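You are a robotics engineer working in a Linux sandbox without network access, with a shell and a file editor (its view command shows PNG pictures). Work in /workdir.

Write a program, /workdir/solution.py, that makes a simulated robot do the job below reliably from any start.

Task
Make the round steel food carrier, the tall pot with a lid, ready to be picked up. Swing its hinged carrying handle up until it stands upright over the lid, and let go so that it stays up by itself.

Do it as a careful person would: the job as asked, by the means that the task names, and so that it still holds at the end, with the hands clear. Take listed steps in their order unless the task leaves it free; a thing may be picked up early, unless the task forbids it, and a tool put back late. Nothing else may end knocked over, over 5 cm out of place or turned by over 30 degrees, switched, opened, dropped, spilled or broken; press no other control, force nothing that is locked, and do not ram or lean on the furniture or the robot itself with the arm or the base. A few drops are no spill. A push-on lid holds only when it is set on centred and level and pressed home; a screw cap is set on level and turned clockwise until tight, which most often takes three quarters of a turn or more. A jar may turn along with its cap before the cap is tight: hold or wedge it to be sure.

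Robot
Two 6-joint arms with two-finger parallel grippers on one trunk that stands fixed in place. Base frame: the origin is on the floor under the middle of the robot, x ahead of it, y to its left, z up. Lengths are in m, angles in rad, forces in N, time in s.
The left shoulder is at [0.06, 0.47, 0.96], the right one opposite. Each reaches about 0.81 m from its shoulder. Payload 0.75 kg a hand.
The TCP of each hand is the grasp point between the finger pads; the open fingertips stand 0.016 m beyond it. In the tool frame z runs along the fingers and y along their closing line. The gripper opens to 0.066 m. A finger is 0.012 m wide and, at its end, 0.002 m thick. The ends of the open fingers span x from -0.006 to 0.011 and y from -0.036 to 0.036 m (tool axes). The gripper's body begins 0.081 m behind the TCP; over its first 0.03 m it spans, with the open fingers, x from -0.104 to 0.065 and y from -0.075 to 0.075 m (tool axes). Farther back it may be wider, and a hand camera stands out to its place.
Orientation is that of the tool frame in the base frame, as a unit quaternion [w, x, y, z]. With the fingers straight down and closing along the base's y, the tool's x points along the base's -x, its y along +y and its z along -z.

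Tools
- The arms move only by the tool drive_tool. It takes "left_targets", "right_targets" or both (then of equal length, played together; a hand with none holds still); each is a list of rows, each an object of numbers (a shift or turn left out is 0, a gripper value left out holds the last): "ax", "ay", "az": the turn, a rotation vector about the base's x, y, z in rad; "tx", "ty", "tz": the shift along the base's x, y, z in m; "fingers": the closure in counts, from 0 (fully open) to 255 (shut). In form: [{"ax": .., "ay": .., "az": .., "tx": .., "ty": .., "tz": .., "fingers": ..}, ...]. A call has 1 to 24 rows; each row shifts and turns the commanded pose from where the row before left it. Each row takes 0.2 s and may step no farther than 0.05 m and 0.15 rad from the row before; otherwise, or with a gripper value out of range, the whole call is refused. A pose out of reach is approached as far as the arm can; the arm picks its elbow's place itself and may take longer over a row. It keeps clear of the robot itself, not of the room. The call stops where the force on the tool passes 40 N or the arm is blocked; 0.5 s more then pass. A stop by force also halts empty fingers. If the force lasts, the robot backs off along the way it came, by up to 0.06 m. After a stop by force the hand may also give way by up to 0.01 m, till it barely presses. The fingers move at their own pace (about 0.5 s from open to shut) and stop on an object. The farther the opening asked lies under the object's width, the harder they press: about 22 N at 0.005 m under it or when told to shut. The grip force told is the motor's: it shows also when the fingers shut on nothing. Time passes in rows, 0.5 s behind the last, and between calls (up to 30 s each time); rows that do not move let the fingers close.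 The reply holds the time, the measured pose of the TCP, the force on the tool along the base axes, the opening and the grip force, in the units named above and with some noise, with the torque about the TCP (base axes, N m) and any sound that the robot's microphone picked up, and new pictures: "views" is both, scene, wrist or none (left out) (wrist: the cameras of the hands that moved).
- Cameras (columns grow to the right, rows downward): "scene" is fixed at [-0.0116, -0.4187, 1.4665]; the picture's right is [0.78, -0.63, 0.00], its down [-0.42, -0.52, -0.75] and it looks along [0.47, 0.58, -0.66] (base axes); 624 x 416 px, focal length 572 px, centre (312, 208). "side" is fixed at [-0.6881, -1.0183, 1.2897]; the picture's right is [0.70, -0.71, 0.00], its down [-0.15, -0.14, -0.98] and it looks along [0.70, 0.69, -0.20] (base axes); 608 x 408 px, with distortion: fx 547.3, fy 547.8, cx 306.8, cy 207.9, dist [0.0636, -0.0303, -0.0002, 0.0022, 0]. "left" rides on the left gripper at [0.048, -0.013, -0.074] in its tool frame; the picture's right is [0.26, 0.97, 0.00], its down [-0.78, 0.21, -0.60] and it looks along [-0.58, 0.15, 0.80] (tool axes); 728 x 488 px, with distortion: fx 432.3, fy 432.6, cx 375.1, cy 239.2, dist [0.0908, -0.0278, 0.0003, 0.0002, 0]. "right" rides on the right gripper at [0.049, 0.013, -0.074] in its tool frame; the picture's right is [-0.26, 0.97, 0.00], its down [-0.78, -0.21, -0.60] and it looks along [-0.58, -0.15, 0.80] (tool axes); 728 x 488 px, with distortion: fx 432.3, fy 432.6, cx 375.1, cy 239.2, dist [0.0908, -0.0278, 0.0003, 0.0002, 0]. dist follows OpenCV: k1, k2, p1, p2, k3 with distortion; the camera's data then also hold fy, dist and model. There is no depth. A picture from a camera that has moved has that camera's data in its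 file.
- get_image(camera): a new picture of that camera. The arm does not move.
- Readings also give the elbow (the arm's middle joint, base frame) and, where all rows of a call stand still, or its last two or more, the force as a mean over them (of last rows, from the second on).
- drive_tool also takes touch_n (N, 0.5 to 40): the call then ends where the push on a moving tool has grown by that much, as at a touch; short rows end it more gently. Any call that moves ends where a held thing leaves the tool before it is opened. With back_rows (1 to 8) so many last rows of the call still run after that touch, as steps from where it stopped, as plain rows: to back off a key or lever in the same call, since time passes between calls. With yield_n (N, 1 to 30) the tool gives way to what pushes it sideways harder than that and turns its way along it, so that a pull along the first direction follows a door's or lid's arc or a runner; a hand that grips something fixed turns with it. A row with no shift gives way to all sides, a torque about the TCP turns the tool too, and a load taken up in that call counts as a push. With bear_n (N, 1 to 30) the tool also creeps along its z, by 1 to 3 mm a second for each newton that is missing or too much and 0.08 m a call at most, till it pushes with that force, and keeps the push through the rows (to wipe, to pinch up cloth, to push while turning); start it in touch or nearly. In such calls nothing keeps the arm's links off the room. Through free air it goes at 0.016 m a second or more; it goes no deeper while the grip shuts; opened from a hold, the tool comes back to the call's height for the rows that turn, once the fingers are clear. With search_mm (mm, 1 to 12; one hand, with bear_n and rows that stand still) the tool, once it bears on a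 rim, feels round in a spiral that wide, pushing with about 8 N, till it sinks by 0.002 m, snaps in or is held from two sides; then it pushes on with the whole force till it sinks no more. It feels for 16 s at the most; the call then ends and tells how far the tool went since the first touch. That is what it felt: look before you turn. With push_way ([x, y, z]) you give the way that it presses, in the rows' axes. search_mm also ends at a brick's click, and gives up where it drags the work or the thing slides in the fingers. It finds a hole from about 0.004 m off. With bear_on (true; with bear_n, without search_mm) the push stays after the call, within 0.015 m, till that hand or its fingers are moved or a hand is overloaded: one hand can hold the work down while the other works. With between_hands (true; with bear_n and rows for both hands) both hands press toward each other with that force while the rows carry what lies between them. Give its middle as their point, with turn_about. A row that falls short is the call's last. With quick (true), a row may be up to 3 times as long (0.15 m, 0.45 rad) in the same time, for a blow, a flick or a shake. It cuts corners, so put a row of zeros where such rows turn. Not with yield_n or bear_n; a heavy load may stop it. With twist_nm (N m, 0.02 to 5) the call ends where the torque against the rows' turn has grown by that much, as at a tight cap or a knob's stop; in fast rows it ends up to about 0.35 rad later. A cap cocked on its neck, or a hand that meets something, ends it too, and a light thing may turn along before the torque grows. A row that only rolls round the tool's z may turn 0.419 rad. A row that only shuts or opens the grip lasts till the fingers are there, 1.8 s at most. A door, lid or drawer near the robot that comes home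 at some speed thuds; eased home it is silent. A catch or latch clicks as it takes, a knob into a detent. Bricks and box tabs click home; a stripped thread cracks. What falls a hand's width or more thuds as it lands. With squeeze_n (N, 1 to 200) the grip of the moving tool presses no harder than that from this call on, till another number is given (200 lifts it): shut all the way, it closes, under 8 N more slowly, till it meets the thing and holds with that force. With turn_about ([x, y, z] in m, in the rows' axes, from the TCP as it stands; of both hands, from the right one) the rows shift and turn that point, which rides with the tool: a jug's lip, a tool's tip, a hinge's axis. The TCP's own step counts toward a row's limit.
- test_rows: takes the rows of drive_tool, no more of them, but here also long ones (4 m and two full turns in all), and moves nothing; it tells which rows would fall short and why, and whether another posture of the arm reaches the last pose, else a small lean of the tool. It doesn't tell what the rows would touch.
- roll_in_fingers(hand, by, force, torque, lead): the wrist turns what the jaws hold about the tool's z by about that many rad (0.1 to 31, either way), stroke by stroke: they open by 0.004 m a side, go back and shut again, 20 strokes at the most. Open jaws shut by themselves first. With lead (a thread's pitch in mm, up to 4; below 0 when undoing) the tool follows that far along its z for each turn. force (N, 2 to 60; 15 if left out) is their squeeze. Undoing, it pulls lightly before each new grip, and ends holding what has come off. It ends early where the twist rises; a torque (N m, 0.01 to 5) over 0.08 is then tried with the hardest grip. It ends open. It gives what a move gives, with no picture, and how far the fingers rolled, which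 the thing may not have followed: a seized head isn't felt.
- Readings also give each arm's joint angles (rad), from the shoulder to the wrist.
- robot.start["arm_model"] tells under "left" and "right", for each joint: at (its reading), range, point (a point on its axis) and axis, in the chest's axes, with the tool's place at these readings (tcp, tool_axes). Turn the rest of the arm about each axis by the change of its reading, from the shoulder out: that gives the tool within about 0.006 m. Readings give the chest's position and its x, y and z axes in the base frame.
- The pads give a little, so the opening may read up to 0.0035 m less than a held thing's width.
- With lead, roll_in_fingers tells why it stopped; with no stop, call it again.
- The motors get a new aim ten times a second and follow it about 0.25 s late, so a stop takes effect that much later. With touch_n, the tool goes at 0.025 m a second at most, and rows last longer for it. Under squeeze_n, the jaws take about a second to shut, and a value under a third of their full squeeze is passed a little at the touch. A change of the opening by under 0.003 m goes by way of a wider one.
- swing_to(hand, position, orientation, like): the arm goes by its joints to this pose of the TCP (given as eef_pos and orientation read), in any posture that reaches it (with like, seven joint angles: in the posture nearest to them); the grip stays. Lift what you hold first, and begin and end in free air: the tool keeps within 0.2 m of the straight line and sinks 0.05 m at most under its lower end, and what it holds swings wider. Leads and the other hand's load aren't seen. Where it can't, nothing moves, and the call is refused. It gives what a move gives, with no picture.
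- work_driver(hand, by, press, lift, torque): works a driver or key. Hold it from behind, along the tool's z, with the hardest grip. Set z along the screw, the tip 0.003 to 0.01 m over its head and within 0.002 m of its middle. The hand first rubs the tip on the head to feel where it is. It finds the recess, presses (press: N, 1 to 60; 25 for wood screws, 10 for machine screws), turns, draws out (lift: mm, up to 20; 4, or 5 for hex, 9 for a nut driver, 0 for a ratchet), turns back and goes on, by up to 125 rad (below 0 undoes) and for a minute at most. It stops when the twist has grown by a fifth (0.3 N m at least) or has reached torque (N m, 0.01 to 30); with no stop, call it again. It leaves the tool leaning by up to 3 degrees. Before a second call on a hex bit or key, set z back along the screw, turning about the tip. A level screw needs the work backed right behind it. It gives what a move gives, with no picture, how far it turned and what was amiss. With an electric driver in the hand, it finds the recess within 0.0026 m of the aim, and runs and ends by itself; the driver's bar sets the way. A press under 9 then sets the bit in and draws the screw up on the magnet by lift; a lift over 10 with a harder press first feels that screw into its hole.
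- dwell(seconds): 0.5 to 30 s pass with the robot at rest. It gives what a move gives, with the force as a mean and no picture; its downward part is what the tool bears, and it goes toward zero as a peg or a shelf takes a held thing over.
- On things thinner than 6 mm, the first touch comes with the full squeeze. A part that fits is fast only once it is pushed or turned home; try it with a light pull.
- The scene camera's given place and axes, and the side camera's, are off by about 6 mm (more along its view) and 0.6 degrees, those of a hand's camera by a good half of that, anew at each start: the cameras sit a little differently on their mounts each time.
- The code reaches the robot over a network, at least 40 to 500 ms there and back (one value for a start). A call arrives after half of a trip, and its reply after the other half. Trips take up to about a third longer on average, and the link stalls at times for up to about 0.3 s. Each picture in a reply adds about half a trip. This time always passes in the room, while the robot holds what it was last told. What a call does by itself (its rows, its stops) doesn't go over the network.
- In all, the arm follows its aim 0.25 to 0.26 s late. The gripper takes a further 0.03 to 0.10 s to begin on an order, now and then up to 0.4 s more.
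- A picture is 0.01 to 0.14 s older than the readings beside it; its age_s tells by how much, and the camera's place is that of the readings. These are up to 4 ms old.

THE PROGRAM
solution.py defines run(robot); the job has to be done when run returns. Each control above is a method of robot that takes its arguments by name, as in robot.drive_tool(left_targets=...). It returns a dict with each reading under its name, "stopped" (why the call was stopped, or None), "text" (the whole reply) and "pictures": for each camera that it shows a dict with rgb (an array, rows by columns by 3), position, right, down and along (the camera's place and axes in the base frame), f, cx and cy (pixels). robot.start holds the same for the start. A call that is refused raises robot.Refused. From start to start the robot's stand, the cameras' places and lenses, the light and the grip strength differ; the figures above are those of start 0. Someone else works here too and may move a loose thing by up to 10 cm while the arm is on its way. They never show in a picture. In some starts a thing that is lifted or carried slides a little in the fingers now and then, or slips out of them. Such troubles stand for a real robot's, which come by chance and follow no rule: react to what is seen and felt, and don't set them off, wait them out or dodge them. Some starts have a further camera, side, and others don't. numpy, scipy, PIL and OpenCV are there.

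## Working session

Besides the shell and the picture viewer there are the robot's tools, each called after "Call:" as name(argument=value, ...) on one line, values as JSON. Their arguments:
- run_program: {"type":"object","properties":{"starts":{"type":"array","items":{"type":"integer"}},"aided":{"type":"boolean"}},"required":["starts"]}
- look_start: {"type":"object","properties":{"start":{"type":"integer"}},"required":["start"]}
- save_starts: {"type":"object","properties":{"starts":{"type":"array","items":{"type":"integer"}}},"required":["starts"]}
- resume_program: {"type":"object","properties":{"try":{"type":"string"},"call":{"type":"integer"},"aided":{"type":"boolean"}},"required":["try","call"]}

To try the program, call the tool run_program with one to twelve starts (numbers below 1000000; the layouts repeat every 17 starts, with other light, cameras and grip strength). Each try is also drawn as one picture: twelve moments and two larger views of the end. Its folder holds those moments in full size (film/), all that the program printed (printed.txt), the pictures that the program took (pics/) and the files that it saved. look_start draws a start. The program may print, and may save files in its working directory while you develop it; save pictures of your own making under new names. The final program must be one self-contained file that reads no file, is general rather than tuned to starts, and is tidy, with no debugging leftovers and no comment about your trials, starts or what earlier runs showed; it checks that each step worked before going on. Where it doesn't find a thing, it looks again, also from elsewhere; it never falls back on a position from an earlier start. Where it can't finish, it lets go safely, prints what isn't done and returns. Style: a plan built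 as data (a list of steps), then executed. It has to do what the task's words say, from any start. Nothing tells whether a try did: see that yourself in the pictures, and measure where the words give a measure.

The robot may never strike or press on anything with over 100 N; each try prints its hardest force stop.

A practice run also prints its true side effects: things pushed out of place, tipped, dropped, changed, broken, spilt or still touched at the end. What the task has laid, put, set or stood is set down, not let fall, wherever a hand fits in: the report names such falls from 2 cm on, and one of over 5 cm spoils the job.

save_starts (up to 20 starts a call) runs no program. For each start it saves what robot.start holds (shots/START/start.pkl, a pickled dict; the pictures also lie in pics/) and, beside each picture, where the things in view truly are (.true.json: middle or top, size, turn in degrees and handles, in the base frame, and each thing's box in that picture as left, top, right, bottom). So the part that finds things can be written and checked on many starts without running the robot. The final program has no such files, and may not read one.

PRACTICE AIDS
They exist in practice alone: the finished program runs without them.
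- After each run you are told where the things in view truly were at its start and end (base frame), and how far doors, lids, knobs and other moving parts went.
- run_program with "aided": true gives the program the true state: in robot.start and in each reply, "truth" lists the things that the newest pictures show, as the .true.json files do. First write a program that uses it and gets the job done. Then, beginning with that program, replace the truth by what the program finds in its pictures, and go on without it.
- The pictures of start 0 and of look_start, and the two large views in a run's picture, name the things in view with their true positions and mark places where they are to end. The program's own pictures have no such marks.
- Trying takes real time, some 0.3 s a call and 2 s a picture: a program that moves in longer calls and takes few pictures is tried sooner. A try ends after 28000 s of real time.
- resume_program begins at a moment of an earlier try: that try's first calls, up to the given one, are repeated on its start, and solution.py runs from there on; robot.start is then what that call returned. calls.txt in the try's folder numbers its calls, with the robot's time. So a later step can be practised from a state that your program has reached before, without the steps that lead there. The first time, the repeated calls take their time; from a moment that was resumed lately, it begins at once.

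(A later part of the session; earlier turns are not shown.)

View /workdir/runs/002_start2/film.png

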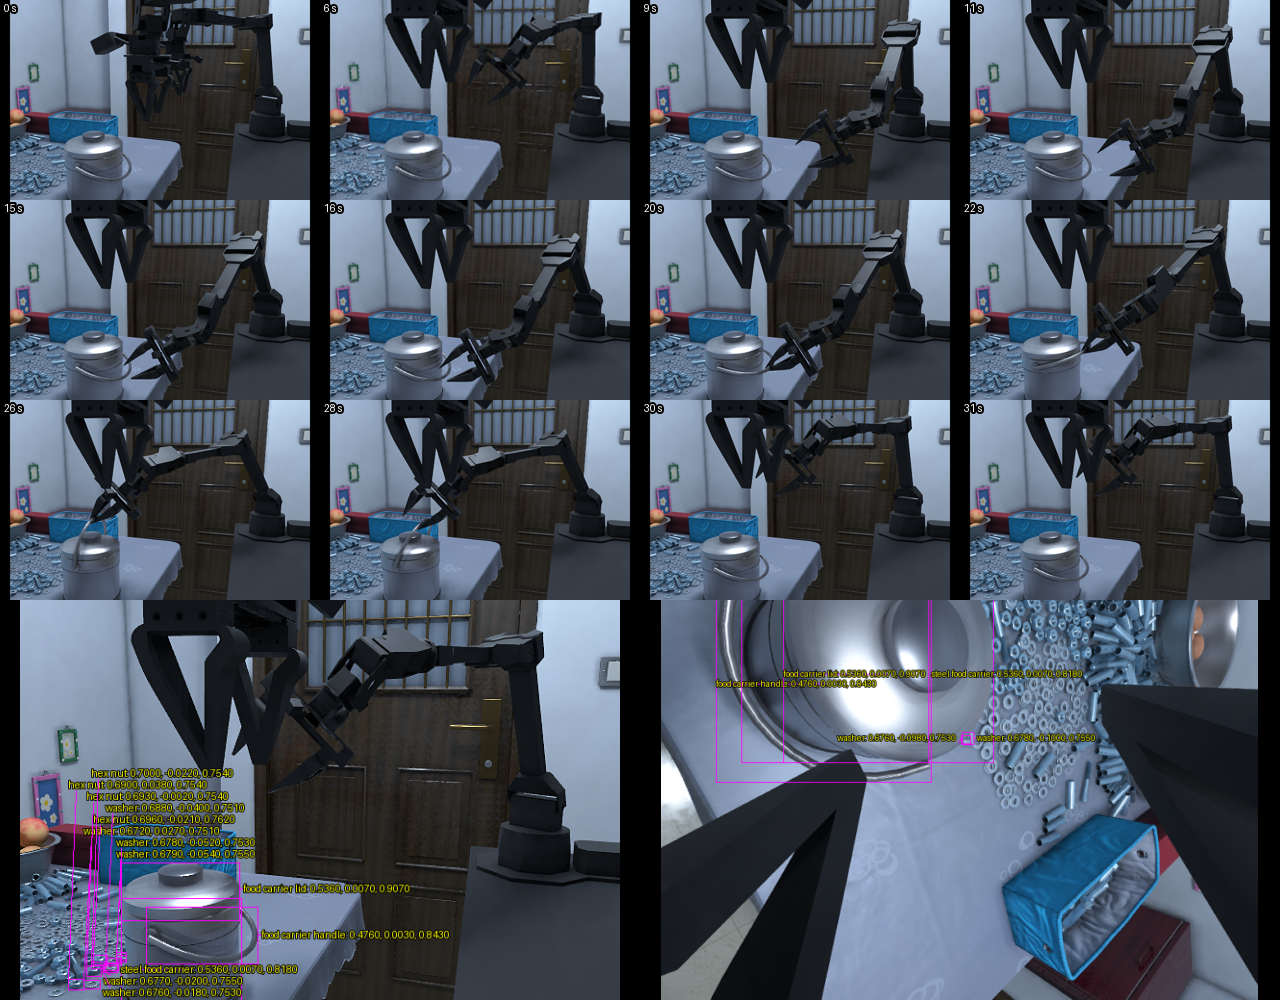

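```bash
cd /workdir/runs/002_start2; ls . pics film; cut -c1-260 printed.txt | head -90
```

```text
.:
calls.txt
film
film.png
log.pkl
pics
printed.txt
solution.py

film:
00_0s.png
01_6s.png
02_9s.png
03_11s.png
04_15s.png
05_16s.png
06_20s.png
07_22s.png
08_26s.png
09_28s.png
10_30s.png
11_31s.png

pics:
000_left.json
000_left.png
000_right.json
000_right.png
000_scene.json
000_scene.png
000_side.json
000_side.png
004_right.json
004_right.png
004_scene.json
004_scene.png
006_right.json
006_right.png
006_scene.json
006_scene.png
008_right.json
008_right.png
008_scene.json
008_scene.png
010_right.json
010_right.png
010_scene.json
010_scene.png
011_right.json
011_right.png
011_scene.json
011_scene.png
012_right.json
012_right.png
012_scene.json
012_scene.png
013_right.json
013_right.png
013_scene.json
013_scene.png
014_right.json
014_right.png
014_scene.json
014_scene.png
015_right.json
015_right.png
015_scene.json
015_scene.png
016_right.json
016_right.png
016_scene.json
016_scene.png
017_right.json
017_right.png
017_scene.json
017_scene.png
018_right.json
018_right.png
018_scene.json
018_scene.png
019_right.json
019_right.png
019_scene.json
019_scene.png
020_right.json
020_right.png
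020_scene.json
020_scene.png
aside None t 2.0 [0.3041, 0.3255, 1.1207] F [10.4, -6.3, 6.7] gap 0.066 0.0 [0.532, -0.225, 0.0, 1.613, 0.003, 1.768, 0.529]
     {'food carrier handle': ([0.471, 0.0, 0.843], 114.0, None, None), 'food carrier lid': ([0.53, 0.0, 0.907], None, -90.0, 0), 'steel food carrier': ([0.53, 0.0, 0.818], None, -90.0, 0)}
     err [ 0.0041 -0.0045  0.0007] [-0.2294  0.2299 -0.1128]
swing None t 5.7 [0.3628, -0.0569, 1.0397] F [9.7, 14.7, 0.4] gap 0.0661 0.1 [1.112, 0.183, 0.0, 1.564, 2.55, -0.92, -0.309]
     {'food carrier handle': ([0.471, 0.0, 0.843], 114.0, None, None), 'food carrier lid': ([0.53, 0.0, 0.907], None, -90.0, 0), 'steel food carrier': ([0.53, 0.0, 0.818], None, -90.0, 0)}
time_s: 5.7
left_eef_pos: [0.3031, 0.3268, 1.1204]
left_orientation: [-0.007, 0.001, 1.0, 0.002]
left_force: [8.9, -6.7, 4.4]
left_torque: [-0.21, -0.25, 0.0]
left_finger_gap: 0.066
left_grasp_force: 0.1
left_joint angles: [0.529, -0.229, 0.0, 1.616, 0.003, 1.77, 0.527]
left_elbow: [0.0498, 0.4765, 1.2645]
right_eef_pos: [0.3628, -0.0569, 1.0397]
right_orientation: [0.158, 0.629, 0.695, 0.311]
right_force: [9.7, 14.7, 0.4]
right_torque: [0.21, -0.18, 0.15]
right_finger_gap: 0.0661
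right_grasp_force: 0.1
right_joint angles: [1.112, 0.183, 0.0, 1.564, 2.55, -0.92, -0.309]
right_elbow: [0.11, -0.3668, 1.2421]
chest position: [0.0, -0.0, 0.96]
chest axes: [[1.0, 0.0, 0.0], [0.0, 1.0, 0.0], [0.0, 0.0, 1.0]]
look0 None t 6.5 [0.359, -0.0605, 1.057] F [5.6, 10.7, 0.2] gap 0.0661 0.0 [1.114, 0.145, 0.0, 1.567, 2.56, -0.925, -0.323]
     {'food carrier handle': ([0.471, 0.0, 0.843], 114.0, None, None), 'food carrier lid': ([0.53, 0.0, 0.907], None, -90.0, 0), 'steel food carrier': ([0.53, 0.0, 0.818], None, -90.0, 0)}
     err [-0.001  -0.0005 -0.002 ] [-0.402   0.408   0.2469]
pre0.12 None t 8.6 [0.3371, -0.0344, 0.9049] F [2.6, 3.0, 4.9] gap 0.0661 0.1 [1.29, 0.431, 0.0, 1.911, 1.545, -0.812, 0.81]
     {'food carrier handle': ([0.471, 0.0, 0.843], 114.0, None, None), 'food carrier lid': ([0.53, 0.0, 0.907], None, -90.0, 0), 'steel food carrier': ([0.53, 0.0, 0.818], None, -90.0, 0)}
     err [-0.0012 -0.0033  0.0186] [ 1.8711 -0.5034  0.6092]
pre0.12 None t 9.4 [0.3364, -0.0356, 0.882] F [-2.4, -14.2, 4.8] gap 0.0661 0.0 [1.293, 0.487, 0.0, 1.901, 1.548, -0.824, 0.81]
     {'food carrier handle': ([0.471, 0.0, 0.843], 114.0, None, None), 'food carrier lid': ([0.53, 0.0, 0.907], None, -90.0, 0), 'steel food carrier': ([0.53, 0.0, 0.818], None, -90.0, 0)}
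     err [-0.0019 -0.0045 -0.0043] [-0.6733 -0.0459  0.0483]
pre0.07 None t 10.6 [0.3776, -0.0189, 0.8616] F [-6.3, -12.7, 5.1] gap 0.0661 0.0 [1.211, 0.602, 0.0, 1.773, 1.492, -0.771, 0.806]
     {'food carrier handle': ([0.471, 0.0, 0.843], 114.0, None, None), 'food carrier lid': ([0.53, 0.0, 0.907], None, -90.0, 0), 'steel food carrier': ([0.53, 0.0, 0.818], None, -90.0, 0)}
     err [-0.0025 -0.0008 -0.0005] [-0.1617 -0.3214  0.0288]
pre0.07 None t 11.4 [0.3801, -0.0169, 0.8622] F [-6.3, -14.0, 5.0] gap 0.0661 0.0 [1.206, 0.606, 0.0, 1.763, 1.494, -0.763, 0.803]
     {'food carrier handle': ([0.471, 0.0, 0.843], 114.0, None, None), 'food carrier lid': ([0.53, 0.0, 0.907], None, -90.0, 0), 'steel food carrier': ([0.53, 0.0, 0.818], None, -90.0, 0)}
     err [0.     0.0012 0.0001] [ 0.1038 -0.1371  0.0088]
pre0.04 None t 12.3 [0.4045, -0.011, 0.8468] F [-8.4, -12.6, 5.1] gap 0.0661 0.1 [1.161, 0.674, 0.0, 1.688, 1.477, -0.73, 0.794]
     {'food carrier handle': ([0.471, 0.0, 0.843], 114.0, None, None), 'steel food carrier': ([0.53, 0.0, 0.818], None, -90.0, 0), 'food carrier lid': ([0.53, 0.0, 0.907], None, -90.0, 0)}
     err [-0.0007 -0.0006 -0.0008] [ 0.0859  0.2475 -0.3238]
pre0.04 None t 13.2 [0.4052, -0.0097, 0.8469] F [-8.1, -13.3, 5.7] gap 0.0661 0.0 [1.159, 0.677, 0.0, 1.682, 1.471, -0.728, 0.794]
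     {'food carrier handle': ([0.471, 0.0, 0.843], 114.0, None, None), 'steel food carrier': ([0.53, 0.0, 0.818], None, -90.0, 0), 'food carrier lid': ([0.53, 0.0, 0.907], None, -90.0, 0)}
     err [ 0.      0.0007 -0.0007] [ 0.1242  0.0513 -0.0478]
pre None t 14.7 [0.4208, -0.0046, 0.8399] F [-7.6, -13.7, 5.4] gap 0.0377 0.1 [1.131, 0.717, 0.0, 1.628, 1.468, -0.703, 0.768]
     {'food carrier handle': ([0.471, 0.0, 0.843], 114.0, None, None), 'steel food carrier': ([0.53, 0.0, 0.818], None, -90.0, 0), 'food carrier lid': ([0.53, 0.0, 0.907], None, -90.0, 0)}
     err [0.0006 0.0011 0.0009] [-0.1112  0.079   0.1995]
at None t 16.1 [0.4308, -0.0009, 0.8327] F [-11.3, -14.5, 7.5] gap 0.0377 0.1 [1.115, 0.752, 0.0, 1.59, 1.456, -0.689, 0.766]
     {'food carrier handle': ([0.472, 0.001, 0.843], 114.0, None, None), 'steel food carrier': ([0.531, 0.001, 0.818], None, -91.0, 0), 'food carrier lid': ([0.531, 0.001, 0.907], None, -91.0, 0)}
     err [-0.002   0.0009  0.001 ] [0.0921 0.1644 0.3291]
shut None t 18.5 [0.4337, -0.0019, 0.8307] F [-4.3, -9.0, 4.9] gap 0.0055 16.9 [1.108, 0.759, 0.0, 1.587, 1.442, -0.689, 0.78]
     {'food carrier handle': ([0.471, 0.001, 0.845], 111.5, None, None), 'steel food carrier': ([0.532, 0.001, 0.818], None, -91.0, 0), 'food carrier lid': ([0.532, 0.001, 0.907], None, -91.0, 0)}
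time_s: 18.5
left_eef_pos: [0.3018, 0.3277, 1.1202]
left_orientation: [-0.008, 0.001, 1.0, 0.003]
left_force: [5.1, -3.4, 2.0]
left_mean force: [5.04, -3.37, 1.55]
left_torque: [-0.1, -0.08, 0.04]
left_finger_gap: 0.066
left_grasp_force: 0.0
left_joint angles: [0.529, -0.232, 0.0, 1.62, 0.003, 1.772, 0.527]
left_elbow: [0.0503, 0.476, 1.2655]
right_eef_pos: [0.4337, -0.0019, 0.8307]
right_orientation: [0.27, 0.56, 0.654, 0.432]
right_force: [-4.3, -9.0, 4.9]
right_mean force: [-6.03, -9.81, 5.63]
right_torque: [0.07, 0.16, 0.06]
right_finger_gap: 0.0055
right_grasp_force: 16.9
right_joint angles: [1.108, 0.759, 0.0, 1.587, 1.442, -0.689, 0.78]
right_elbow: [0.1754, -0.2488, 1.1358]
right joints allow a turn about the tool's z of: [2.269, -3.84]
chest position: [0.0, -0.0, 0.96]
chest axes: [[1.0, 0.0, 0.0], [0.0, 1.0, 0.0], [0.0, 0.0, 1.0]]
arc90 None t 20.2 [0.4258, -0.0056, 0.8485] F [3.6, 7.3, -9.4] gap 0.0055 10.1 [1.114, 0.691, 0.0, 1.588, 1.646, -0.663, 0.579]
     {'food carrier handle': ([0.465, -0.001, 0.856], 101.3, None, None), 'steel food carrier': ([0.528, 0.0, 0.818], None, -89.0, 0), 'food carrier lid': ([0.528, 0.0, 0.907], None, -89.0, 0)}
    err [ 0.0015 -0.0038 -0.0242]
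arc60 None t 22.2 [0.4358, -0.0026, 0.8961] F [-3.3, -2.5, -7.8] gap 0.005 9.3 [1.08, 0.604, 0.0, 1.513, 1.955, -0.641, 0.234]
     {'food carrier handle': ([0.472, 0.003, 0.887], 74.2, None, None), 'food carrier lid': ([0.535, 0.005, 0.907], None, -88.0, 0), 'steel food carrier': ([0.535, 0.005, 0.818], None, -88.0, 0)}
    err [-0.0022 -0.0008 -0.027 ]
arc30 None t 24.1 [0.4744, 0.0003, 0.9453] F [-6.3, -10.0, -5.1] gap 0.0046 9.2 [0.998, 0.593, 0.0, 1.321, 2.281, -0.667, -0.162]
     {'food carrier handle': ([0.498, 0.006, 0.918], 40.8, None, None), 'food carrier lid': ([0.54, 0.008, 0.907], None, -87.0, 0), 'steel food carrier': ([0.54, 0.008, 0.818], None, -87.0, 0)}
    err [-0.0005  0.0021 -0.0147]
arc0 None t 26.1 [0.5246, 0.0015, 0.9692] F [-17.1, -20.0, -3.5] gap 0.005 9.2 [0.908, 0.691, 0.0, 1.038, 2.562, -0.763, -0.492]
     {'food carrier handle': ([0.527, 0.006, 0.933], 7.7, None, None), 'food carrier lid': ([0.536, 0.007, 0.907], None, -86.0, 0), 'steel food carrier': ([0.536, 0.007, 0.818], None, -86.0, 0)}
    err [-0.0006  0.0033 -0.0046]
open None t 27.7 [0.525, 0.0015, 0.9692] F [0.1, 0.3, -0.1] gap 0.0503 0.1 [0.906, 0.693, 0.0, 1.035, 2.564, -0.763, -0.492]
     {'food carrier handle': ([0.511, 0.005, 0.929], 22.6, None, None), 'food carrier lid': ([0.536, 0.007, 0.907], None, -86.0, 0), 'steel food carrier': ([0.536, 0.007, 0.818], None, -86.0, 0)}
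back None t 28.9 [0.4981, -0.0099, 0.9854] F [15.2, 19.1, -0.1] gap 0.0503 0.1 [0.934, 0.588, 0.0, 1.154, 2.557, -0.787, -0.464]
```

```bash
cd /workdir; cat > dev/mont.py <<'E'
import sys,cv2,glob,numpy as np,os
def mont(ims,cols,w,out,labels=None):
    o=[]
    for i,im in enumerate(ims):
        im=cv2.resize(im,(w,int(w*2/3)),interpolation=cv2.INTER_AREA).copy()
        if labels: cv2.putText(im,str(labels[i]),(5,20),0,0.6,(0,255,255),2)
        o.append(im)
    while len(o)%cols: o.append(np.zeros_like(o[0]))
    cv2.imwrite(out,np.vstack([np.hstack(o[j:j+cols]) for j in range(0,len(o),cols)]))
if __name__=='__main__':
    fs=sys.argv[3:]
    mont([cv2.imread(f) for f in fs],int(sys.argv[1]),int(sys.argv[2]),'/workdir/view/m.jpg',[os.path.basename(f)[:-4] for f in fs])
E
python3 dev/mont.py 3 600 runs/002_start2/pics/0{04,06,08,10,11,12,13,14,15,16,17,18}_right.png
```

```text
(no output)
```

View /workdir/view/m.jpg

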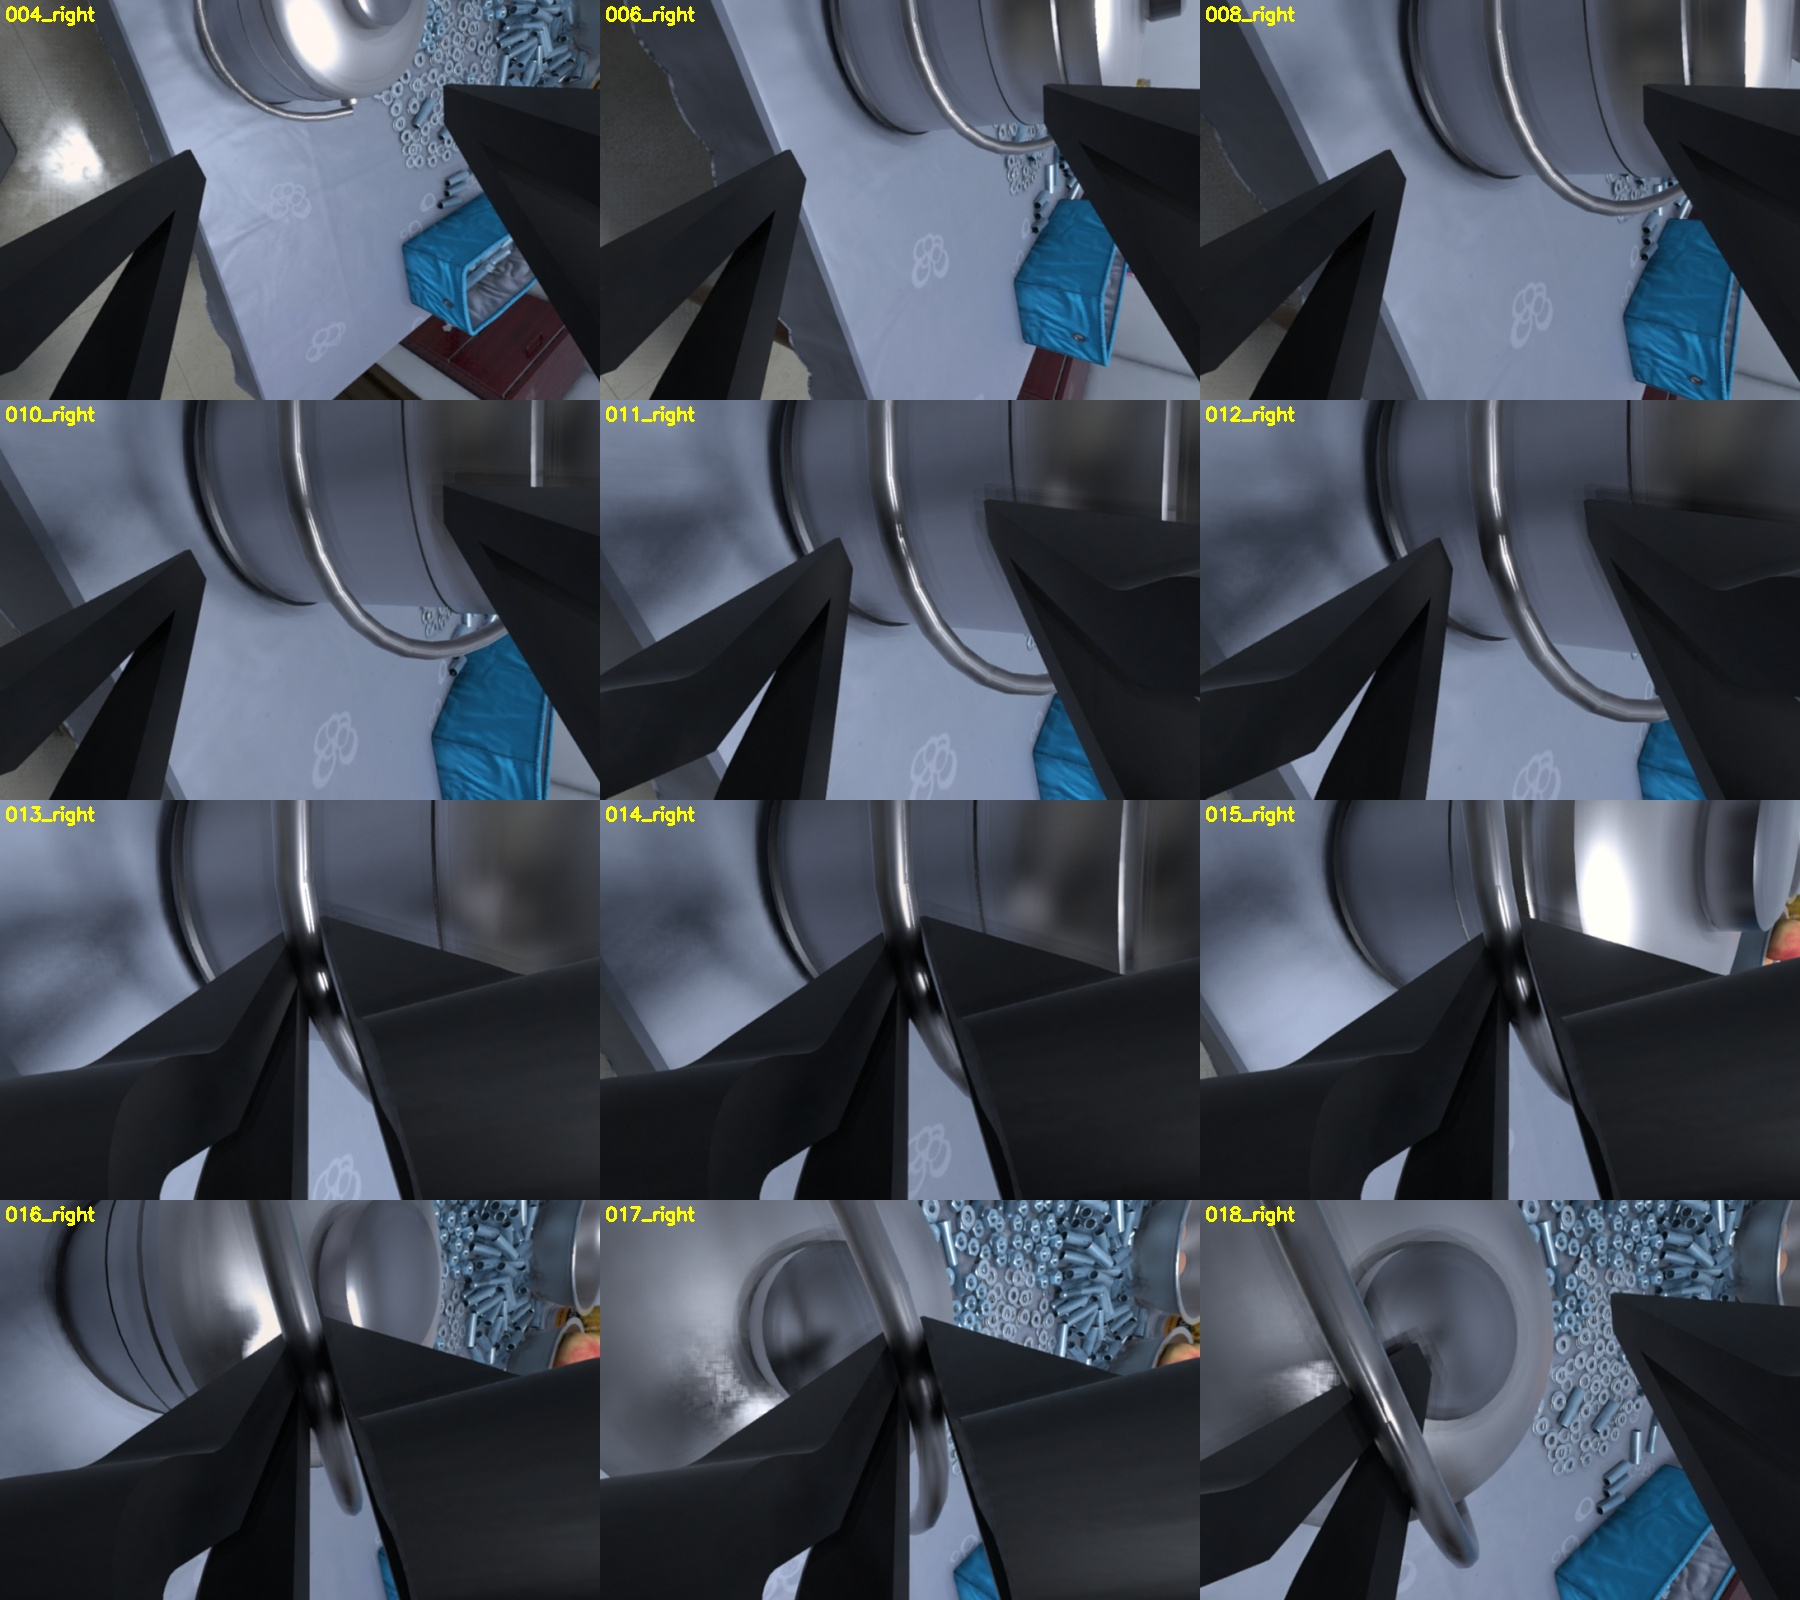

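```bash
cd /workdir; cat runs/002_start2/calls.txt | cut -c1-150; cp solution.py dev/explore1.py; cat > solution.py <<'E'
import numpy as np
def run(robot):
    def show(tag,r):
        t=r['truth'];t=t.get('things',t) if isinstance(t,dict) else t
        T={x['name']:x for x in t if 'carrier' in x['name']}
        print(tag,r['right_eef_pos'],r['right_force'],r['right_finger_gap'],[(v['centre'],v.get('now'),v.get('yaw'),v.get('tilt')) for k,v in sorted(T.items())],[l for l in r['text'].split('\n') if 'sound' in l or 'hear' in l])
    for i in range(10):
        show('push',robot.drive_tool(right_targets=[{'tx':.003}]))
    show('open',robot.drive_tool(right_targets=[{'fingers':60}],views='both'))
    show('wait',robot.dwell(seconds=2))
    show('back',robot.drive_tool(right_targets=[{'tx':-.01,'ty':-.004,'tz':.014}]*8,views='both'))
    show('wait',robot.dwell(seconds=5))
E
```

```text
1 2.0 s drive_tool
2 5.7 s swing_to
3 6.5 s drive_tool
4 8.6 s drive_tool
5 9.4 s drive_tool
6 10.6 s drive_tool
7 11.4 s drive_tool
8 12.3 s drive_tool
9 13.2 s drive_tool
10 14.7 s drive_tool
11 16.1 s drive_tool
12 18.5 s drive_tool
13 20.2 s drive_tool
14 22.2 s drive_tool
15 24.1 s drive_tool
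16 26.1 s drive_tool
17 27.7 s drive_tool
18 28.9 s drive_tool
19 30.4 s drive_tool
```

Call:
resume_program(try="runs/002_start2", call=16, aided=true)

```text
start 2: the program ran to its end; ended at 47 s after 14 calls; force stops 0; side effects: none; picture: runs/003_start2/film.png
truly, at the start (base frame, m): food carrier handle middle [0.471, 0.0, 0.843], turned to 114.0 degrees (shut 114.0, open 0.0); food carrier lid middle [0.53, 0.0, 0.907], turned -90.0 degrees; steel food carrier middle [0.53, 0.0, 0.818], turned -90.0 degrees
truly, at the end (base frame, m): food carrier handle middle [0.595, 0.01, 0.843], turned to -114.0 degrees (shut 114.0, open 0.0); food carrier lid middle [0.536, 0.007, 0.907], turned -86.0 degrees; steel food carrier middle [0.536, 0.007, 0.818], turned -86.0 degrees; washer middle [0.677, -0.02, 0.755], turned -67.0 degrees; washer middle [0.676, -0.018, 0.753], turned -34.0 degrees; washer middle [0.679, -0.054, 0.755], turned -87.0 degrees; washer middle [0.678, -0.052, 0.753], turned -49.0 degrees; hex nut middle [0.696, -0.021, 0.762], turned -65.0 degrees; washer middle [0.672, 0.027, 0.751], turned -62.0 degrees; hex nut middle [0.686, -0.078, 0.756], turned -35.0 degrees; washer middle [0.678, -0.1, 0.755], turned -54.0 degrees; washer middle [0.676, -0.098, 0.753], turned -67.0 degrees; washer middle [0.688, -0.04, 0.751], turned -52.0 degrees; washer middle [0.677, -0.097, 0.751], turned -84.0 degrees; hex nut middle [0.693, -0.002, 0.754], turned -66.0 degrees; hex nut middle [0.7, -0.022, 0.754], turned -52.0 degrees
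truly, parts that move: food carrier handle turns from 114 (shut) to 0 (open) degrees: 114 at the start, -114 to 114 on the way, -114 at the end
ne), ([0.536, 0.007, 0.907], None, -86.0, 0), ([0.536, 0.007, 0.818], None, -86.0, 0)] []
push [0.5309, 0.0021, 0.9698] [-16.7, -21.0, -3.7] 0.005 [([0.531, 0.006, 0.934], 4.3, None, None), ([0.536, 0.007, 0.907], None, -86.0, 0), ([0.536, 0.007, 0.818], None, -86.0, 0)] []
push [0.5342, 0.0023, 0.9697] [-17.2, -22.2, -4.3] 0.005 [([0.533, 0.006, 0.934], 2.6, None, None), ([0.536, 0.007, 0.907], None, -86.0, 0), ([0.536, 0.007, 0.818], None, -86.0, 0)] []
push [0.5373, 0.0024, 0.9699] [-17.3, -20.9, -3.1] 0.005 [([0.535, 0.006, 0.934], 0.9, None, None), ([0.536, 0.007, 0.907], None, -86.0, 0), ([0.536, 0.007, 0.818], None, -86.0, 0)] []
push [0.5402, 0.0025, 0.9699] [-17.5, -21.6, -3.1] 0.005 [([0.537, 0.007, 0.934], -0.6, None, None), ([0.536, 0.007, 0.907], None, -86.0, 0), ([0.536, 0.007, 0.818], None, -86.0, 0)] []
push [0.5432, 0.0027, 0.9696] [-18.0, -21.2, -3.8] 0.005 [([0.539, 0.007, 0.934], -2.3, None, None), ([0.536, 0.007, 0.907], None, -86.0, 0), ([0.536, 0.007, 0.818], None, -86.0, 0)] []
push [0.5453, 0.0028, 0.9694] [-18.4, -21.3, -3.6] 0.0049 [([0.54, 0.007, 0.934], -3.3, None, None), ([0.536, 0.007, 0.907], None, -86.0, 0), ([0.536, 0.007, 0.818], None, -86.0, 0)] []
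push [0.5485, 0.003, 0.9691] [-18.8, -21.4, -3.6] 0.0049 [([0.542, 0.007, 0.934], -5.1, None, None), ([0.536, 0.007, 0.907], None, -86.0, 0), ([0.536, 0.007, 0.818], None, -86.0, 0)] []
push [0.5516, 0.003, 0.9687] [-19.0, -21.6, -4.7] 0.0049 [([0.544, 0.007, 0.933], -6.7, None, None), ([0.536, 0.007, 0.907], None, -86.0, 0), ([0.536, 0.007, 0.818], None, -86.0, 0)] []
push [0.5543, 0.0035, 0.9683] [-19.1, -21.5, -4.5] 0.0049 [([0.545, 0.007, 0.933], -8.2, None, None), ([0.536, 0.007, 0.907], None, -86.0, 0), ([0.536, 0.007, 0.818], None, -86.0, 0)] []
open [0.5543, 0.0034, 0.9682] [4.6, 5.9, 1.7] 0.0505 [([0.595, 0.01, 0.843], -114.0, None, None), ([0.536, 0.007, 0.907], None, -86.0, 0), ([0.536, 0.007, 0.818], None, -86.0, 0)] []
wait [0.5543, 0.0033, 0.9679] [3.1, 3.9, 1.3] 0.0505 [([0.595, 0.01, 0.843], -114.0, None, None), ([0.536, 0.007, 0.907], None, -86.0, 0), ([0.536, 0.007, 0.818], None, -86.0, 0)] []
back [0.4831, -0.0259, 1.0649] [14.8, 20.0, 3.9] 0.0505 [([0.595, 0.01, 0.843], -114.0, None, None), ([0.536, 0.007, 0.907], None, -86.0, 0), ([0.536, 0.007, 0.818], None, -86.0, 0)] []
wait [0.4813, -0.0265, 1.0656] [10.8, 16.2, 1.2] 0.0505 [([0.595, 0.01, 0.843], -114.0, None, None), ([0.536, 0.007, 0.907], None, -86.0, 0), ([0.536, 0.007, 0.818], None, -86.0, 0)] []
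```

```bash
cd /workdir; cat > solution.py <<'E'
import numpy as np
def run(robot):
    def show(tag,r):
        t=r['truth'];t=t.get('things',t) if isinstance(t,dict) else t
        T={x['name']:x for x in t if 'carrier' in x['name']}
        print(tag,r['right_eef_pos'],r['right_finger_gap'],T['food carrier handle']['now'],T['steel food carrier']['centre'],T['steel food carrier']['tilt'])
    for i in range(13):
        show('push',robot.drive_tool(right_targets=[{'tx':.002}]))
        show('  open',robot.drive_tool(right_targets=[{'fingers':195}]))
        show('  wait',robot.dwell(seconds=3))
        show('  shut',robot.drive_tool(right_targets=[{'fingers':255}]))
E
```

```text
(no output)
```

Call:
resume_program(try="runs/002_start2", call=16, aided=true)

```text
start 2: the program ran to its end; ended at 131 s after 52 calls; force stops 0; side effects: food carrier bail is still touched; picture: runs/004_start2/film.png
truly, at the start (base frame, m): food carrier handle middle [0.471, 0.0, 0.843], turned to 114.0 degrees (shut 114.0, open 0.0); food carrier lid middle [0.53, 0.0, 0.907], turned -90.0 degrees; steel food carrier middle [0.53, 0.0, 0.818], turned -90.0 degrees
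truly, at the end (base frame, m): food carrier handle middle [0.542, 0.007, 0.934], turned to -5.3 degrees (shut 114.0, open 0.0); food carrier lid middle [0.536, 0.007, 0.907], turned -86.0 degrees; steel food carrier middle [0.536, 0.007, 0.818], turned -86.0 degrees; washer middle [0.677, -0.02, 0.755], turned -67.0 degrees; washer middle [0.676, -0.018, 0.753], turned -34.0 degrees; washer middle [0.672, 0.027, 0.751], turned -62.0 degrees; hex nut middle [0.696, -0.021, 0.762], turned -65.0 degrees; washer middle [0.679, -0.054, 0.755], turned -87.0 degrees; washer middle [0.678, -0.052, 0.753], turned -49.0 degrees; hex nut middle [0.693, -0.002, 0.754], turned -66.0 degrees; hex nut middle [0.69, 0.038, 0.754], turned -53.0 degrees; washer middle [0.688, -0.04, 0.751], turned -52.0 degrees; hex nut middle [0.7, -0.022, 0.754], turned -52.0 degrees; hex nut middle [0.686, -0.078, 0.756], turned -35.0 degrees; hex nut middle [0.716, 0.033, 0.762], turned -59.0 degrees; washer middle [0.678, -0.1, 0.755], turned -54.0 degrees
truly, parts that move: food carrier handle turns from 114 (shut) to 0 (open) degrees: 114 at the start, -9.9 to 114 on the way, -5.3 at the end
36, 0.007, 0.818] 0
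  shut [0.5338, 0.0013, 0.97] 0.0048 2.7 [0.536, 0.007, 0.818] 0
push [0.5353, 0.0015, 0.9699] 0.0048 1.9 [0.536, 0.007, 0.818] 0
  open [0.5356, 0.0015, 0.9698] 0.0159 1.8 [0.536, 0.007, 0.818] 0
  wait [0.5354, 0.0015, 0.969] 0.0159 1.8 [0.536, 0.007, 0.818] 0
  shut [0.5355, 0.0015, 0.9694] 0.0047 2.0 [0.536, 0.007, 0.818] 0
push [0.538, 0.0016, 0.9693] 0.0047 0.6 [0.536, 0.007, 0.818] 0
  open [0.5381, 0.0015, 0.9693] 0.016 0.6 [0.536, 0.007, 0.818] 0
  wait [0.5381, 0.0014, 0.9691] 0.016 0.6 [0.536, 0.007, 0.818] 0
  shut [0.5381, 0.0015, 0.9692] 0.0047 0.6 [0.536, 0.007, 0.818] 0
push [0.5399, 0.0014, 0.9694] 0.0047 -0.4 [0.536, 0.007, 0.818] 0
  open [0.5399, 0.0014, 0.9693] 0.0157 -0.3 [0.536, 0.007, 0.818] 0
  wait [0.5398, 0.0012, 0.969] 0.0157 -0.3 [0.536, 0.007, 0.818] 0
  shut [0.5397, 0.0013, 0.9689] 0.0046 -0.1 [0.536, 0.007, 0.818] 0
push [0.5402, 0.0013, 0.9689] 0.0046 -0.3 [0.536, 0.007, 0.818] 0
  open [0.5404, 0.0015, 0.9688] 0.0157 -0.4 [0.536, 0.007, 0.818] 0
  wait [0.5404, 0.0013, 0.9686] 0.0157 -0.4 [0.536, 0.007, 0.818] 0
  shut [0.5404, 0.0013, 0.9687] 0.0049 -0.4 [0.536, 0.007, 0.818] 0
push [0.5429, 0.0012, 0.9687] 0.0049 -1.7 [0.536, 0.007, 0.818] 0
  open [0.5438, 0.0014, 0.9683] 0.0157 -2.1 [0.536, 0.007, 0.818] 0
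  wait [0.5438, 0.0012, 0.9681] 0.0157 -2.1 [0.536, 0.007, 0.818] 0
  shut [0.5439, 0.0012, 0.9682] 0.0046 -2.1 [0.536, 0.007, 0.818] 0
push [0.5445, 0.0012, 0.9684] 0.0046 -2.5 [0.536, 0.007, 0.818] 0
  open [0.5444, 0.0011, 0.9683] 0.0157 -2.4 [0.536, 0.007, 0.818] 0
  wait [0.5444, 0.0009, 0.9681] 0.0157 -2.4 [0.536, 0.007, 0.818] 0
  shut [0.5444, 0.0009, 0.9682] 0.0048 -2.4 [0.536, 0.007, 0.818] 0
push [0.5478, 0.0012, 0.9678] 0.0048 -4.2 [0.536, 0.007, 0.818] 0
  open [0.5477, 0.0011, 0.9677] 0.0158 -4.2 [0.536, 0.007, 0.818] 0
  wait [0.5478, 0.0009, 0.9674] 0.0158 -4.2 [0.536, 0.007, 0.818] 0
  shut [0.5473, 0.0008, 0.9676] 0.0047 -3.8 [0.536, 0.007, 0.818] 0
push [0.5486, 0.0008, 0.9674] 0.0047 -4.6 [0.536, 0.007, 0.818] 0
  open [0.5486, 0.0008, 0.9672] 0.0155 -8.7 [0.536, 0.007, 0.818] 0
  wait [0.5486, 0.0007, 0.967] 0.0155 -8.6 [0.536, 0.007, 0.818] 0
  shut [0.5485, 0.0003, 0.967] 0.0049 -4.1 [0.536, 0.007, 0.818] 0
push [0.5512, 0.0006, 0.9671] 0.0049 -5.7 [0.536, 0.007, 0.818] 0
  open [0.5513, 0.0006, 0.9669] 0.0157 -9.9 [0.536, 0.007, 0.818] 0
  wait [0.5513, 0.0004, 0.9666] 0.0157 -9.7 [0.536, 0.007, 0.818] 0
  shut [0.5508, 0.0005, 0.9668] 0.0046 -5.3 [0.536, 0.007, 0.818] 0
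```

```bash
cd /workdir; cat runs/004_start2/printed.txt
```

```text
push [0.527, 0.0017, 0.9696] 0.0046 6.4 [0.536, 0.007, 0.818] 0
  open [0.5271, 0.0017, 0.9695] 0.0156 10.1 [0.536, 0.007, 0.818] 0
  wait [0.527, 0.0018, 0.9694] 0.0156 10.2 [0.536, 0.007, 0.818] 0
  shut [0.5273, 0.0015, 0.9697] 0.0047 6.2 [0.536, 0.007, 0.818] 0
push [0.5297, 0.0017, 0.9698] 0.0047 4.9 [0.536, 0.007, 0.818] 0
  open [0.5301, 0.0018, 0.9698] 0.0161 8.4 [0.536, 0.007, 0.818] 0
  wait [0.53, 0.0019, 0.9697] 0.0157 8.5 [0.536, 0.007, 0.818] 0
  shut [0.5302, 0.0014, 0.9699] 0.0049 4.4 [0.536, 0.007, 0.818] 0
push [0.5319, 0.0017, 0.9701] 0.0049 3.7 [0.536, 0.007, 0.818] 0
  open [0.5319, 0.0017, 0.9699] 0.0157 3.7 [0.536, 0.007, 0.818] 0
  wait [0.5319, 0.0017, 0.9694] 0.0157 3.7 [0.536, 0.007, 0.818] 0
  shut [0.532, 0.0017, 0.9697] 0.0048 3.8 [0.536, 0.007, 0.818] 0
push [0.5334, 0.0015, 0.97] 0.0049 2.9 [0.536, 0.007, 0.818] 0
  open [0.5337, 0.0015, 0.97] 0.0156 2.7 [0.536, 0.007, 0.818] 0
  wait [0.5336, 0.0016, 0.9699] 0.0156 2.7 [0.536, 0.007, 0.818] 0
  shut [0.5338, 0.0013, 0.97] 0.0048 2.7 [0.536, 0.007, 0.818] 0
push [0.5353, 0.0015, 0.9699] 0.0048 1.9 [0.536, 0.007, 0.818] 0
  open [0.5356, 0.0015, 0.9698] 0.0159 1.8 [0.536, 0.007, 0.818] 0
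  wait [0.5354, 0.0015, 0.969] 0.0159 1.8 [0.536, 0.007, 0.818] 0
  shut [0.5355, 0.0015, 0.9694] 0.0047 2.0 [0.536, 0.007, 0.818] 0
push [0.538, 0.0016, 0.9693] 0.0047 0.6 [0.536, 0.007, 0.818] 0
  open [0.5381, 0.0015, 0.9693] 0.016 0.6 [0.536, 0.007, 0.818] 0
  wait [0.5381, 0.0014, 0.9691] 0.016 0.6 [0.536, 0.007, 0.818] 0
  shut [0.5381, 0.0015, 0.9692] 0.0047 0.6 [0.536, 0.007, 0.818] 0
push [0.5399, 0.0014, 0.9694] 0.0047 -0.4 [0.536, 0.007, 0.818] 0
  open [0.5399, 0.0014, 0.9693] 0.0157 -0.3 [0.536, 0.007, 0.818] 0
  wait [0.5398, 0.0012, 0.969] 0.0157 -0.3 [0.536, 0.007, 0.818] 0
  shut [0.5397, 0.0013, 0.9689] 0.0046 -0.1 [0.536, 0.007, 0.818] 0
push [0.5402, 0.0013, 0.9689] 0.0046 -0.3 [0.536, 0.007, 0.818] 0
  open [0.5404, 0.0015, 0.9688] 0.0157 -0.4 [0.536, 0.007, 0.818] 0
  wait [0.5404, 0.0013, 0.9686] 0.0157 -0.4 [0.536, 0.007, 0.818] 0
  shut [0.5404, 0.0013, 0.9687] 0.0049 -0.4 [0.536, 0.007, 0.818] 0
push [0.5429, 0.0012, 0.9687] 0.0049 -1.7 [0.536, 0.007, 0.818] 0
  open [0.5438, 0.0014, 0.9683] 0.0157 -2.1 [0.536, 0.007, 0.818] 0
  wait [0.5438, 0.0012, 0.9681] 0.0157 -2.1 [0.536, 0.007, 0.818] 0
  shut [0.5439, 0.0012, 0.9682] 0.0046 -2.1 [0.536, 0.007, 0.818] 0
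push [0.5445, 0.0012, 0.9684] 0.0046 -2.5 [0.536, 0.007, 0.818] 0
  open [0.5444, 0.0011, 0.9683] 0.0157 -2.4 [0.536, 0.007, 0.818] 0
  wait [0.5444, 0.0009, 0.9681] 0.0157 -2.4 [0.536, 0.007, 0.818] 0
  shut [0.5444, 0.0009, 0.9682] 0.0048 -2.4 [0.536, 0.007, 0.818] 0
push [0.5478, 0.0012, 0.9678] 0.0048 -4.2 [0.536, 0.007, 0.818] 0
  open [0.5477, 0.0011, 0.9677] 0.0158 -4.2 [0.536, 0.007, 0.818] 0
  wait [0.5478, 0.0009, 0.9674] 0.0158 -4.2 [0.536, 0.007, 0.818] 0
  shut [0.5473, 0.0008, 0.9676] 0.0047 -3.8 [0.536, 0.007, 0.818] 0
push [0.5486, 0.0008, 0.9674] 0.0047 -4.6 [0.536, 0.007, 0.818] 0
  open [0.5486, 0.0008, 0.9672] 0.0155 -8.7 [0.536, 0.007, 0.818] 0
  wait [0.5486, 0.0007, 0.967] 0.0155 -8.6 [0.536, 0.007, 0.818] 0
  shut [0.5485, 0.0003, 0.967] 0.0049 -4.1 [0.536, 0.007, 0.818] 0
push [0.5512, 0.0006, 0.9671] 0.0049 -5.7 [0.536, 0.007, 0.818] 0
  open [0.5513, 0.0006, 0.9669] 0.0157 -9.9 [0.536, 0.007, 0.818] 0
  wait [0.5513, 0.0004, 0.9666] 0.0157 -9.7 [0.536, 0.007, 0.818] 0
  shut [0.5508, 0.0005, 0.9668] 0.0046 -5.3 [0.536, 0.007, 0.818] 0
```

```bash
cd /workdir; cat > solution.py <<'E'
import numpy as np, pickle
from scipy.spatial.transform import Rotation as Rot
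np.set_printoptions(precision=4,suppress=True,linewidth=170)
def tool(a,b,sg):
    a,b=np.radians([a,b])
    z=np.array([np.cos(b)*np.cos(a),sg*np.sin(b),-np.cos(b)*np.sin(a)])
    x=np.array([-np.sin(b)*np.cos(a),sg*np.cos(b),np.sin(b)*np.sin(a)])
    return np.c_[x,np.cross(z,x),z]
def q2R(q): return Rot.from_quat([q[1],q[2],q[3],q[0]]).as_matrix()
def R2q(R):
    q=Rot.from_matrix(R).as_quat();return [float(q[3]),float(q[0]),float(q[1]),float(q[2])]
def run(robot):
    st={'r':robot.start};log=[];cmd={}
    def truth(r):
        t=r.get('truth');
        if isinstance(t,dict): t=t.get('things',t)
        return {x['name']:x for x in (t or []) if 'carrier' in x['name']}
    def note(tag,r,h):
        if h+'_eef_pos' in r: st['r']=r
        T=truth(r)
        if 'food carrier handle' in T: st['T']=T['food carrier handle']
        print(tag,h,r.get('stopped'),r.get(h+'_eef_pos'),r.get(h+'_finger_gap'),st['T']['pivot'],st['T']['axis'],st['T']['now'])
        log.append((tag,h,r,dict(cmd)))
    def pose(h): return np.array(st['r'][h+'_eef_pos']),q2R(st['r'][h+'_orientation'])
    for h in ('left','right'): cmd[h]=pose(h)
    note('start',robot.start,'left')
    def go(tag,h,p,R,fingers=None,step=.03,views='none',**kw):
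        p0,R0=pose(h);w=Rot.from_matrix(R@R0.T).as_rotvec();d=p-p0
        n=int(max(1,np.ceil(np.linalg.norm(d)/step),np.ceil(np.linalg.norm(w)/.13)))
        row=dict(zip(['tx','ty','tz','ax','ay','az'],map(float,np.r_[d,w]/n)))
        if fingers is not None: row['fingers']=fingers
        r=robot.drive_tool(**{h+'_targets':[row]*n},views=views,**kw)
        cmd[h]=(cmd[h][0]+d,Rot.from_rotvec(w).as_matrix()@cmd[h][1]);note(tag,r,h)
    def aim(h,target,az,el,dist):
        pic=robot.start['pictures'][h];p0=np.array(robot.start[h+'_eef_pos']);R0=q2R(robot.start[h+'_orientation'])
        off=R0.T@(pic['position']-p0);al=R0.T@pic['along']
        az,el=np.radians([az,el]);v=np.array([np.cos(el)*np.cos(az),np.cos(el)*np.sin(az),-np.sin(el)])
        R=Rot.align_vectors([v,[-np.sin(az),np.cos(az),0]],[al,[0,1,0]],weights=[np.inf,1])[0].as_matrix()
        return target-dist*v-R@off,R
    def snap(tag,c): note(tag,robot.get_image(camera=c),c)
    for h,sg in (('left',-1),('right',1)):
        go('survey',h,*aim(h,np.array([.5,0,.82]),sg*50,45,.42),views='wrist')
    snap('survey','scene')
    piv=np.array(st['T']['pivot'])
    h,o,sg=('right','left',1) if piv[1]<=0.01 else ('left','right',-1)
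    go('obs',o,*aim(o,piv+[0,0,0],-sg*70,30,.32),views='wrist')
    R=tool(35,30,sg);p=piv+np.array([-.19,-sg*.12,.11])
    like=[1.2,.3,0,2.0,1.9,-.7,.4]
    R=tool(50,15,sg);p=piv+np.array([-.17,-sg*.06,.19])
    r=robot.swing_to(hand=h,position=p.tolist(),orientation=R2q(R),like=like);cmd[h]=(p,R);note('swing',r,h);print(r[h+'_joint angles'])
    rng=np.random.default_rng(1)
    for i in range(10):
        go('free',h,p+rng.normal(size=3)*.02,Rot.from_rotvec(rng.normal(size=3)*.08).as_matrix()@R)
    snap('obs',o)
    piv=np.array(st['T']['pivot'])
    def apex(th): t=np.radians(th);return piv+.1*np.array([-np.sin(t),0,np.cos(t)])
    R=tool(30,15,sg)
    go('pre',h,apex(114)-.13*R[:,2],R)
    for back in (.10,.06,.03):
        go(f'pre{back}',h,apex(114)-back*R[:,2],R,views='wrist')
    snap('obs',o)
    go('pre',h,apex(114)-.022*R[:,2],R,fingers=150,step=.005,views='wrist')
    go('at',h,apex(114)-.008*R[:,2],R,step=.005,views='wrist');snap('obs',o)
    r=robot.drive_tool(**{h+'_targets':[{'fingers':255}]},squeeze_n=10,views='wrist');note('shut',r,h)
    for th in (108,100,90,75,60,45,30,20,10,5,0):
        R=tool(50-20*th/114,15,sg);p=apex(th)-.008*R[:,2]
        go(f'arc{th}',h,p,R,step=.008,views='wrist' if th in (90,60,30,10,0) else 'none')
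        if th in (90,60,30,10,5,0): snap('obs',o)
    for i in range(3):
        a=np.radians(st['T']['now'])
        if abs(st['T']['now'])>1.5:
            p,_=pose(h);go('fix',h,p+[.1*a,0,0],R);snap('obs',o)
    r=robot.drive_tool(**{h+'_targets':[{'fingers':195}]},views='wrist');note('cage',r,h);snap('obs',o)
    r=robot.drive_tool(**{h+'_targets':[{'fingers':0}]},views='wrist');note('open',r,h);snap('obs',o)
    p,R=pose(h)
    go('back',h,p-.12*R[:,2],R,views='both');snap('obs',o)
    pickle.dump(log,open('log.pkl','wb'))
E
cp solution.py dev/explore2.py
```

```text
(no output)
```

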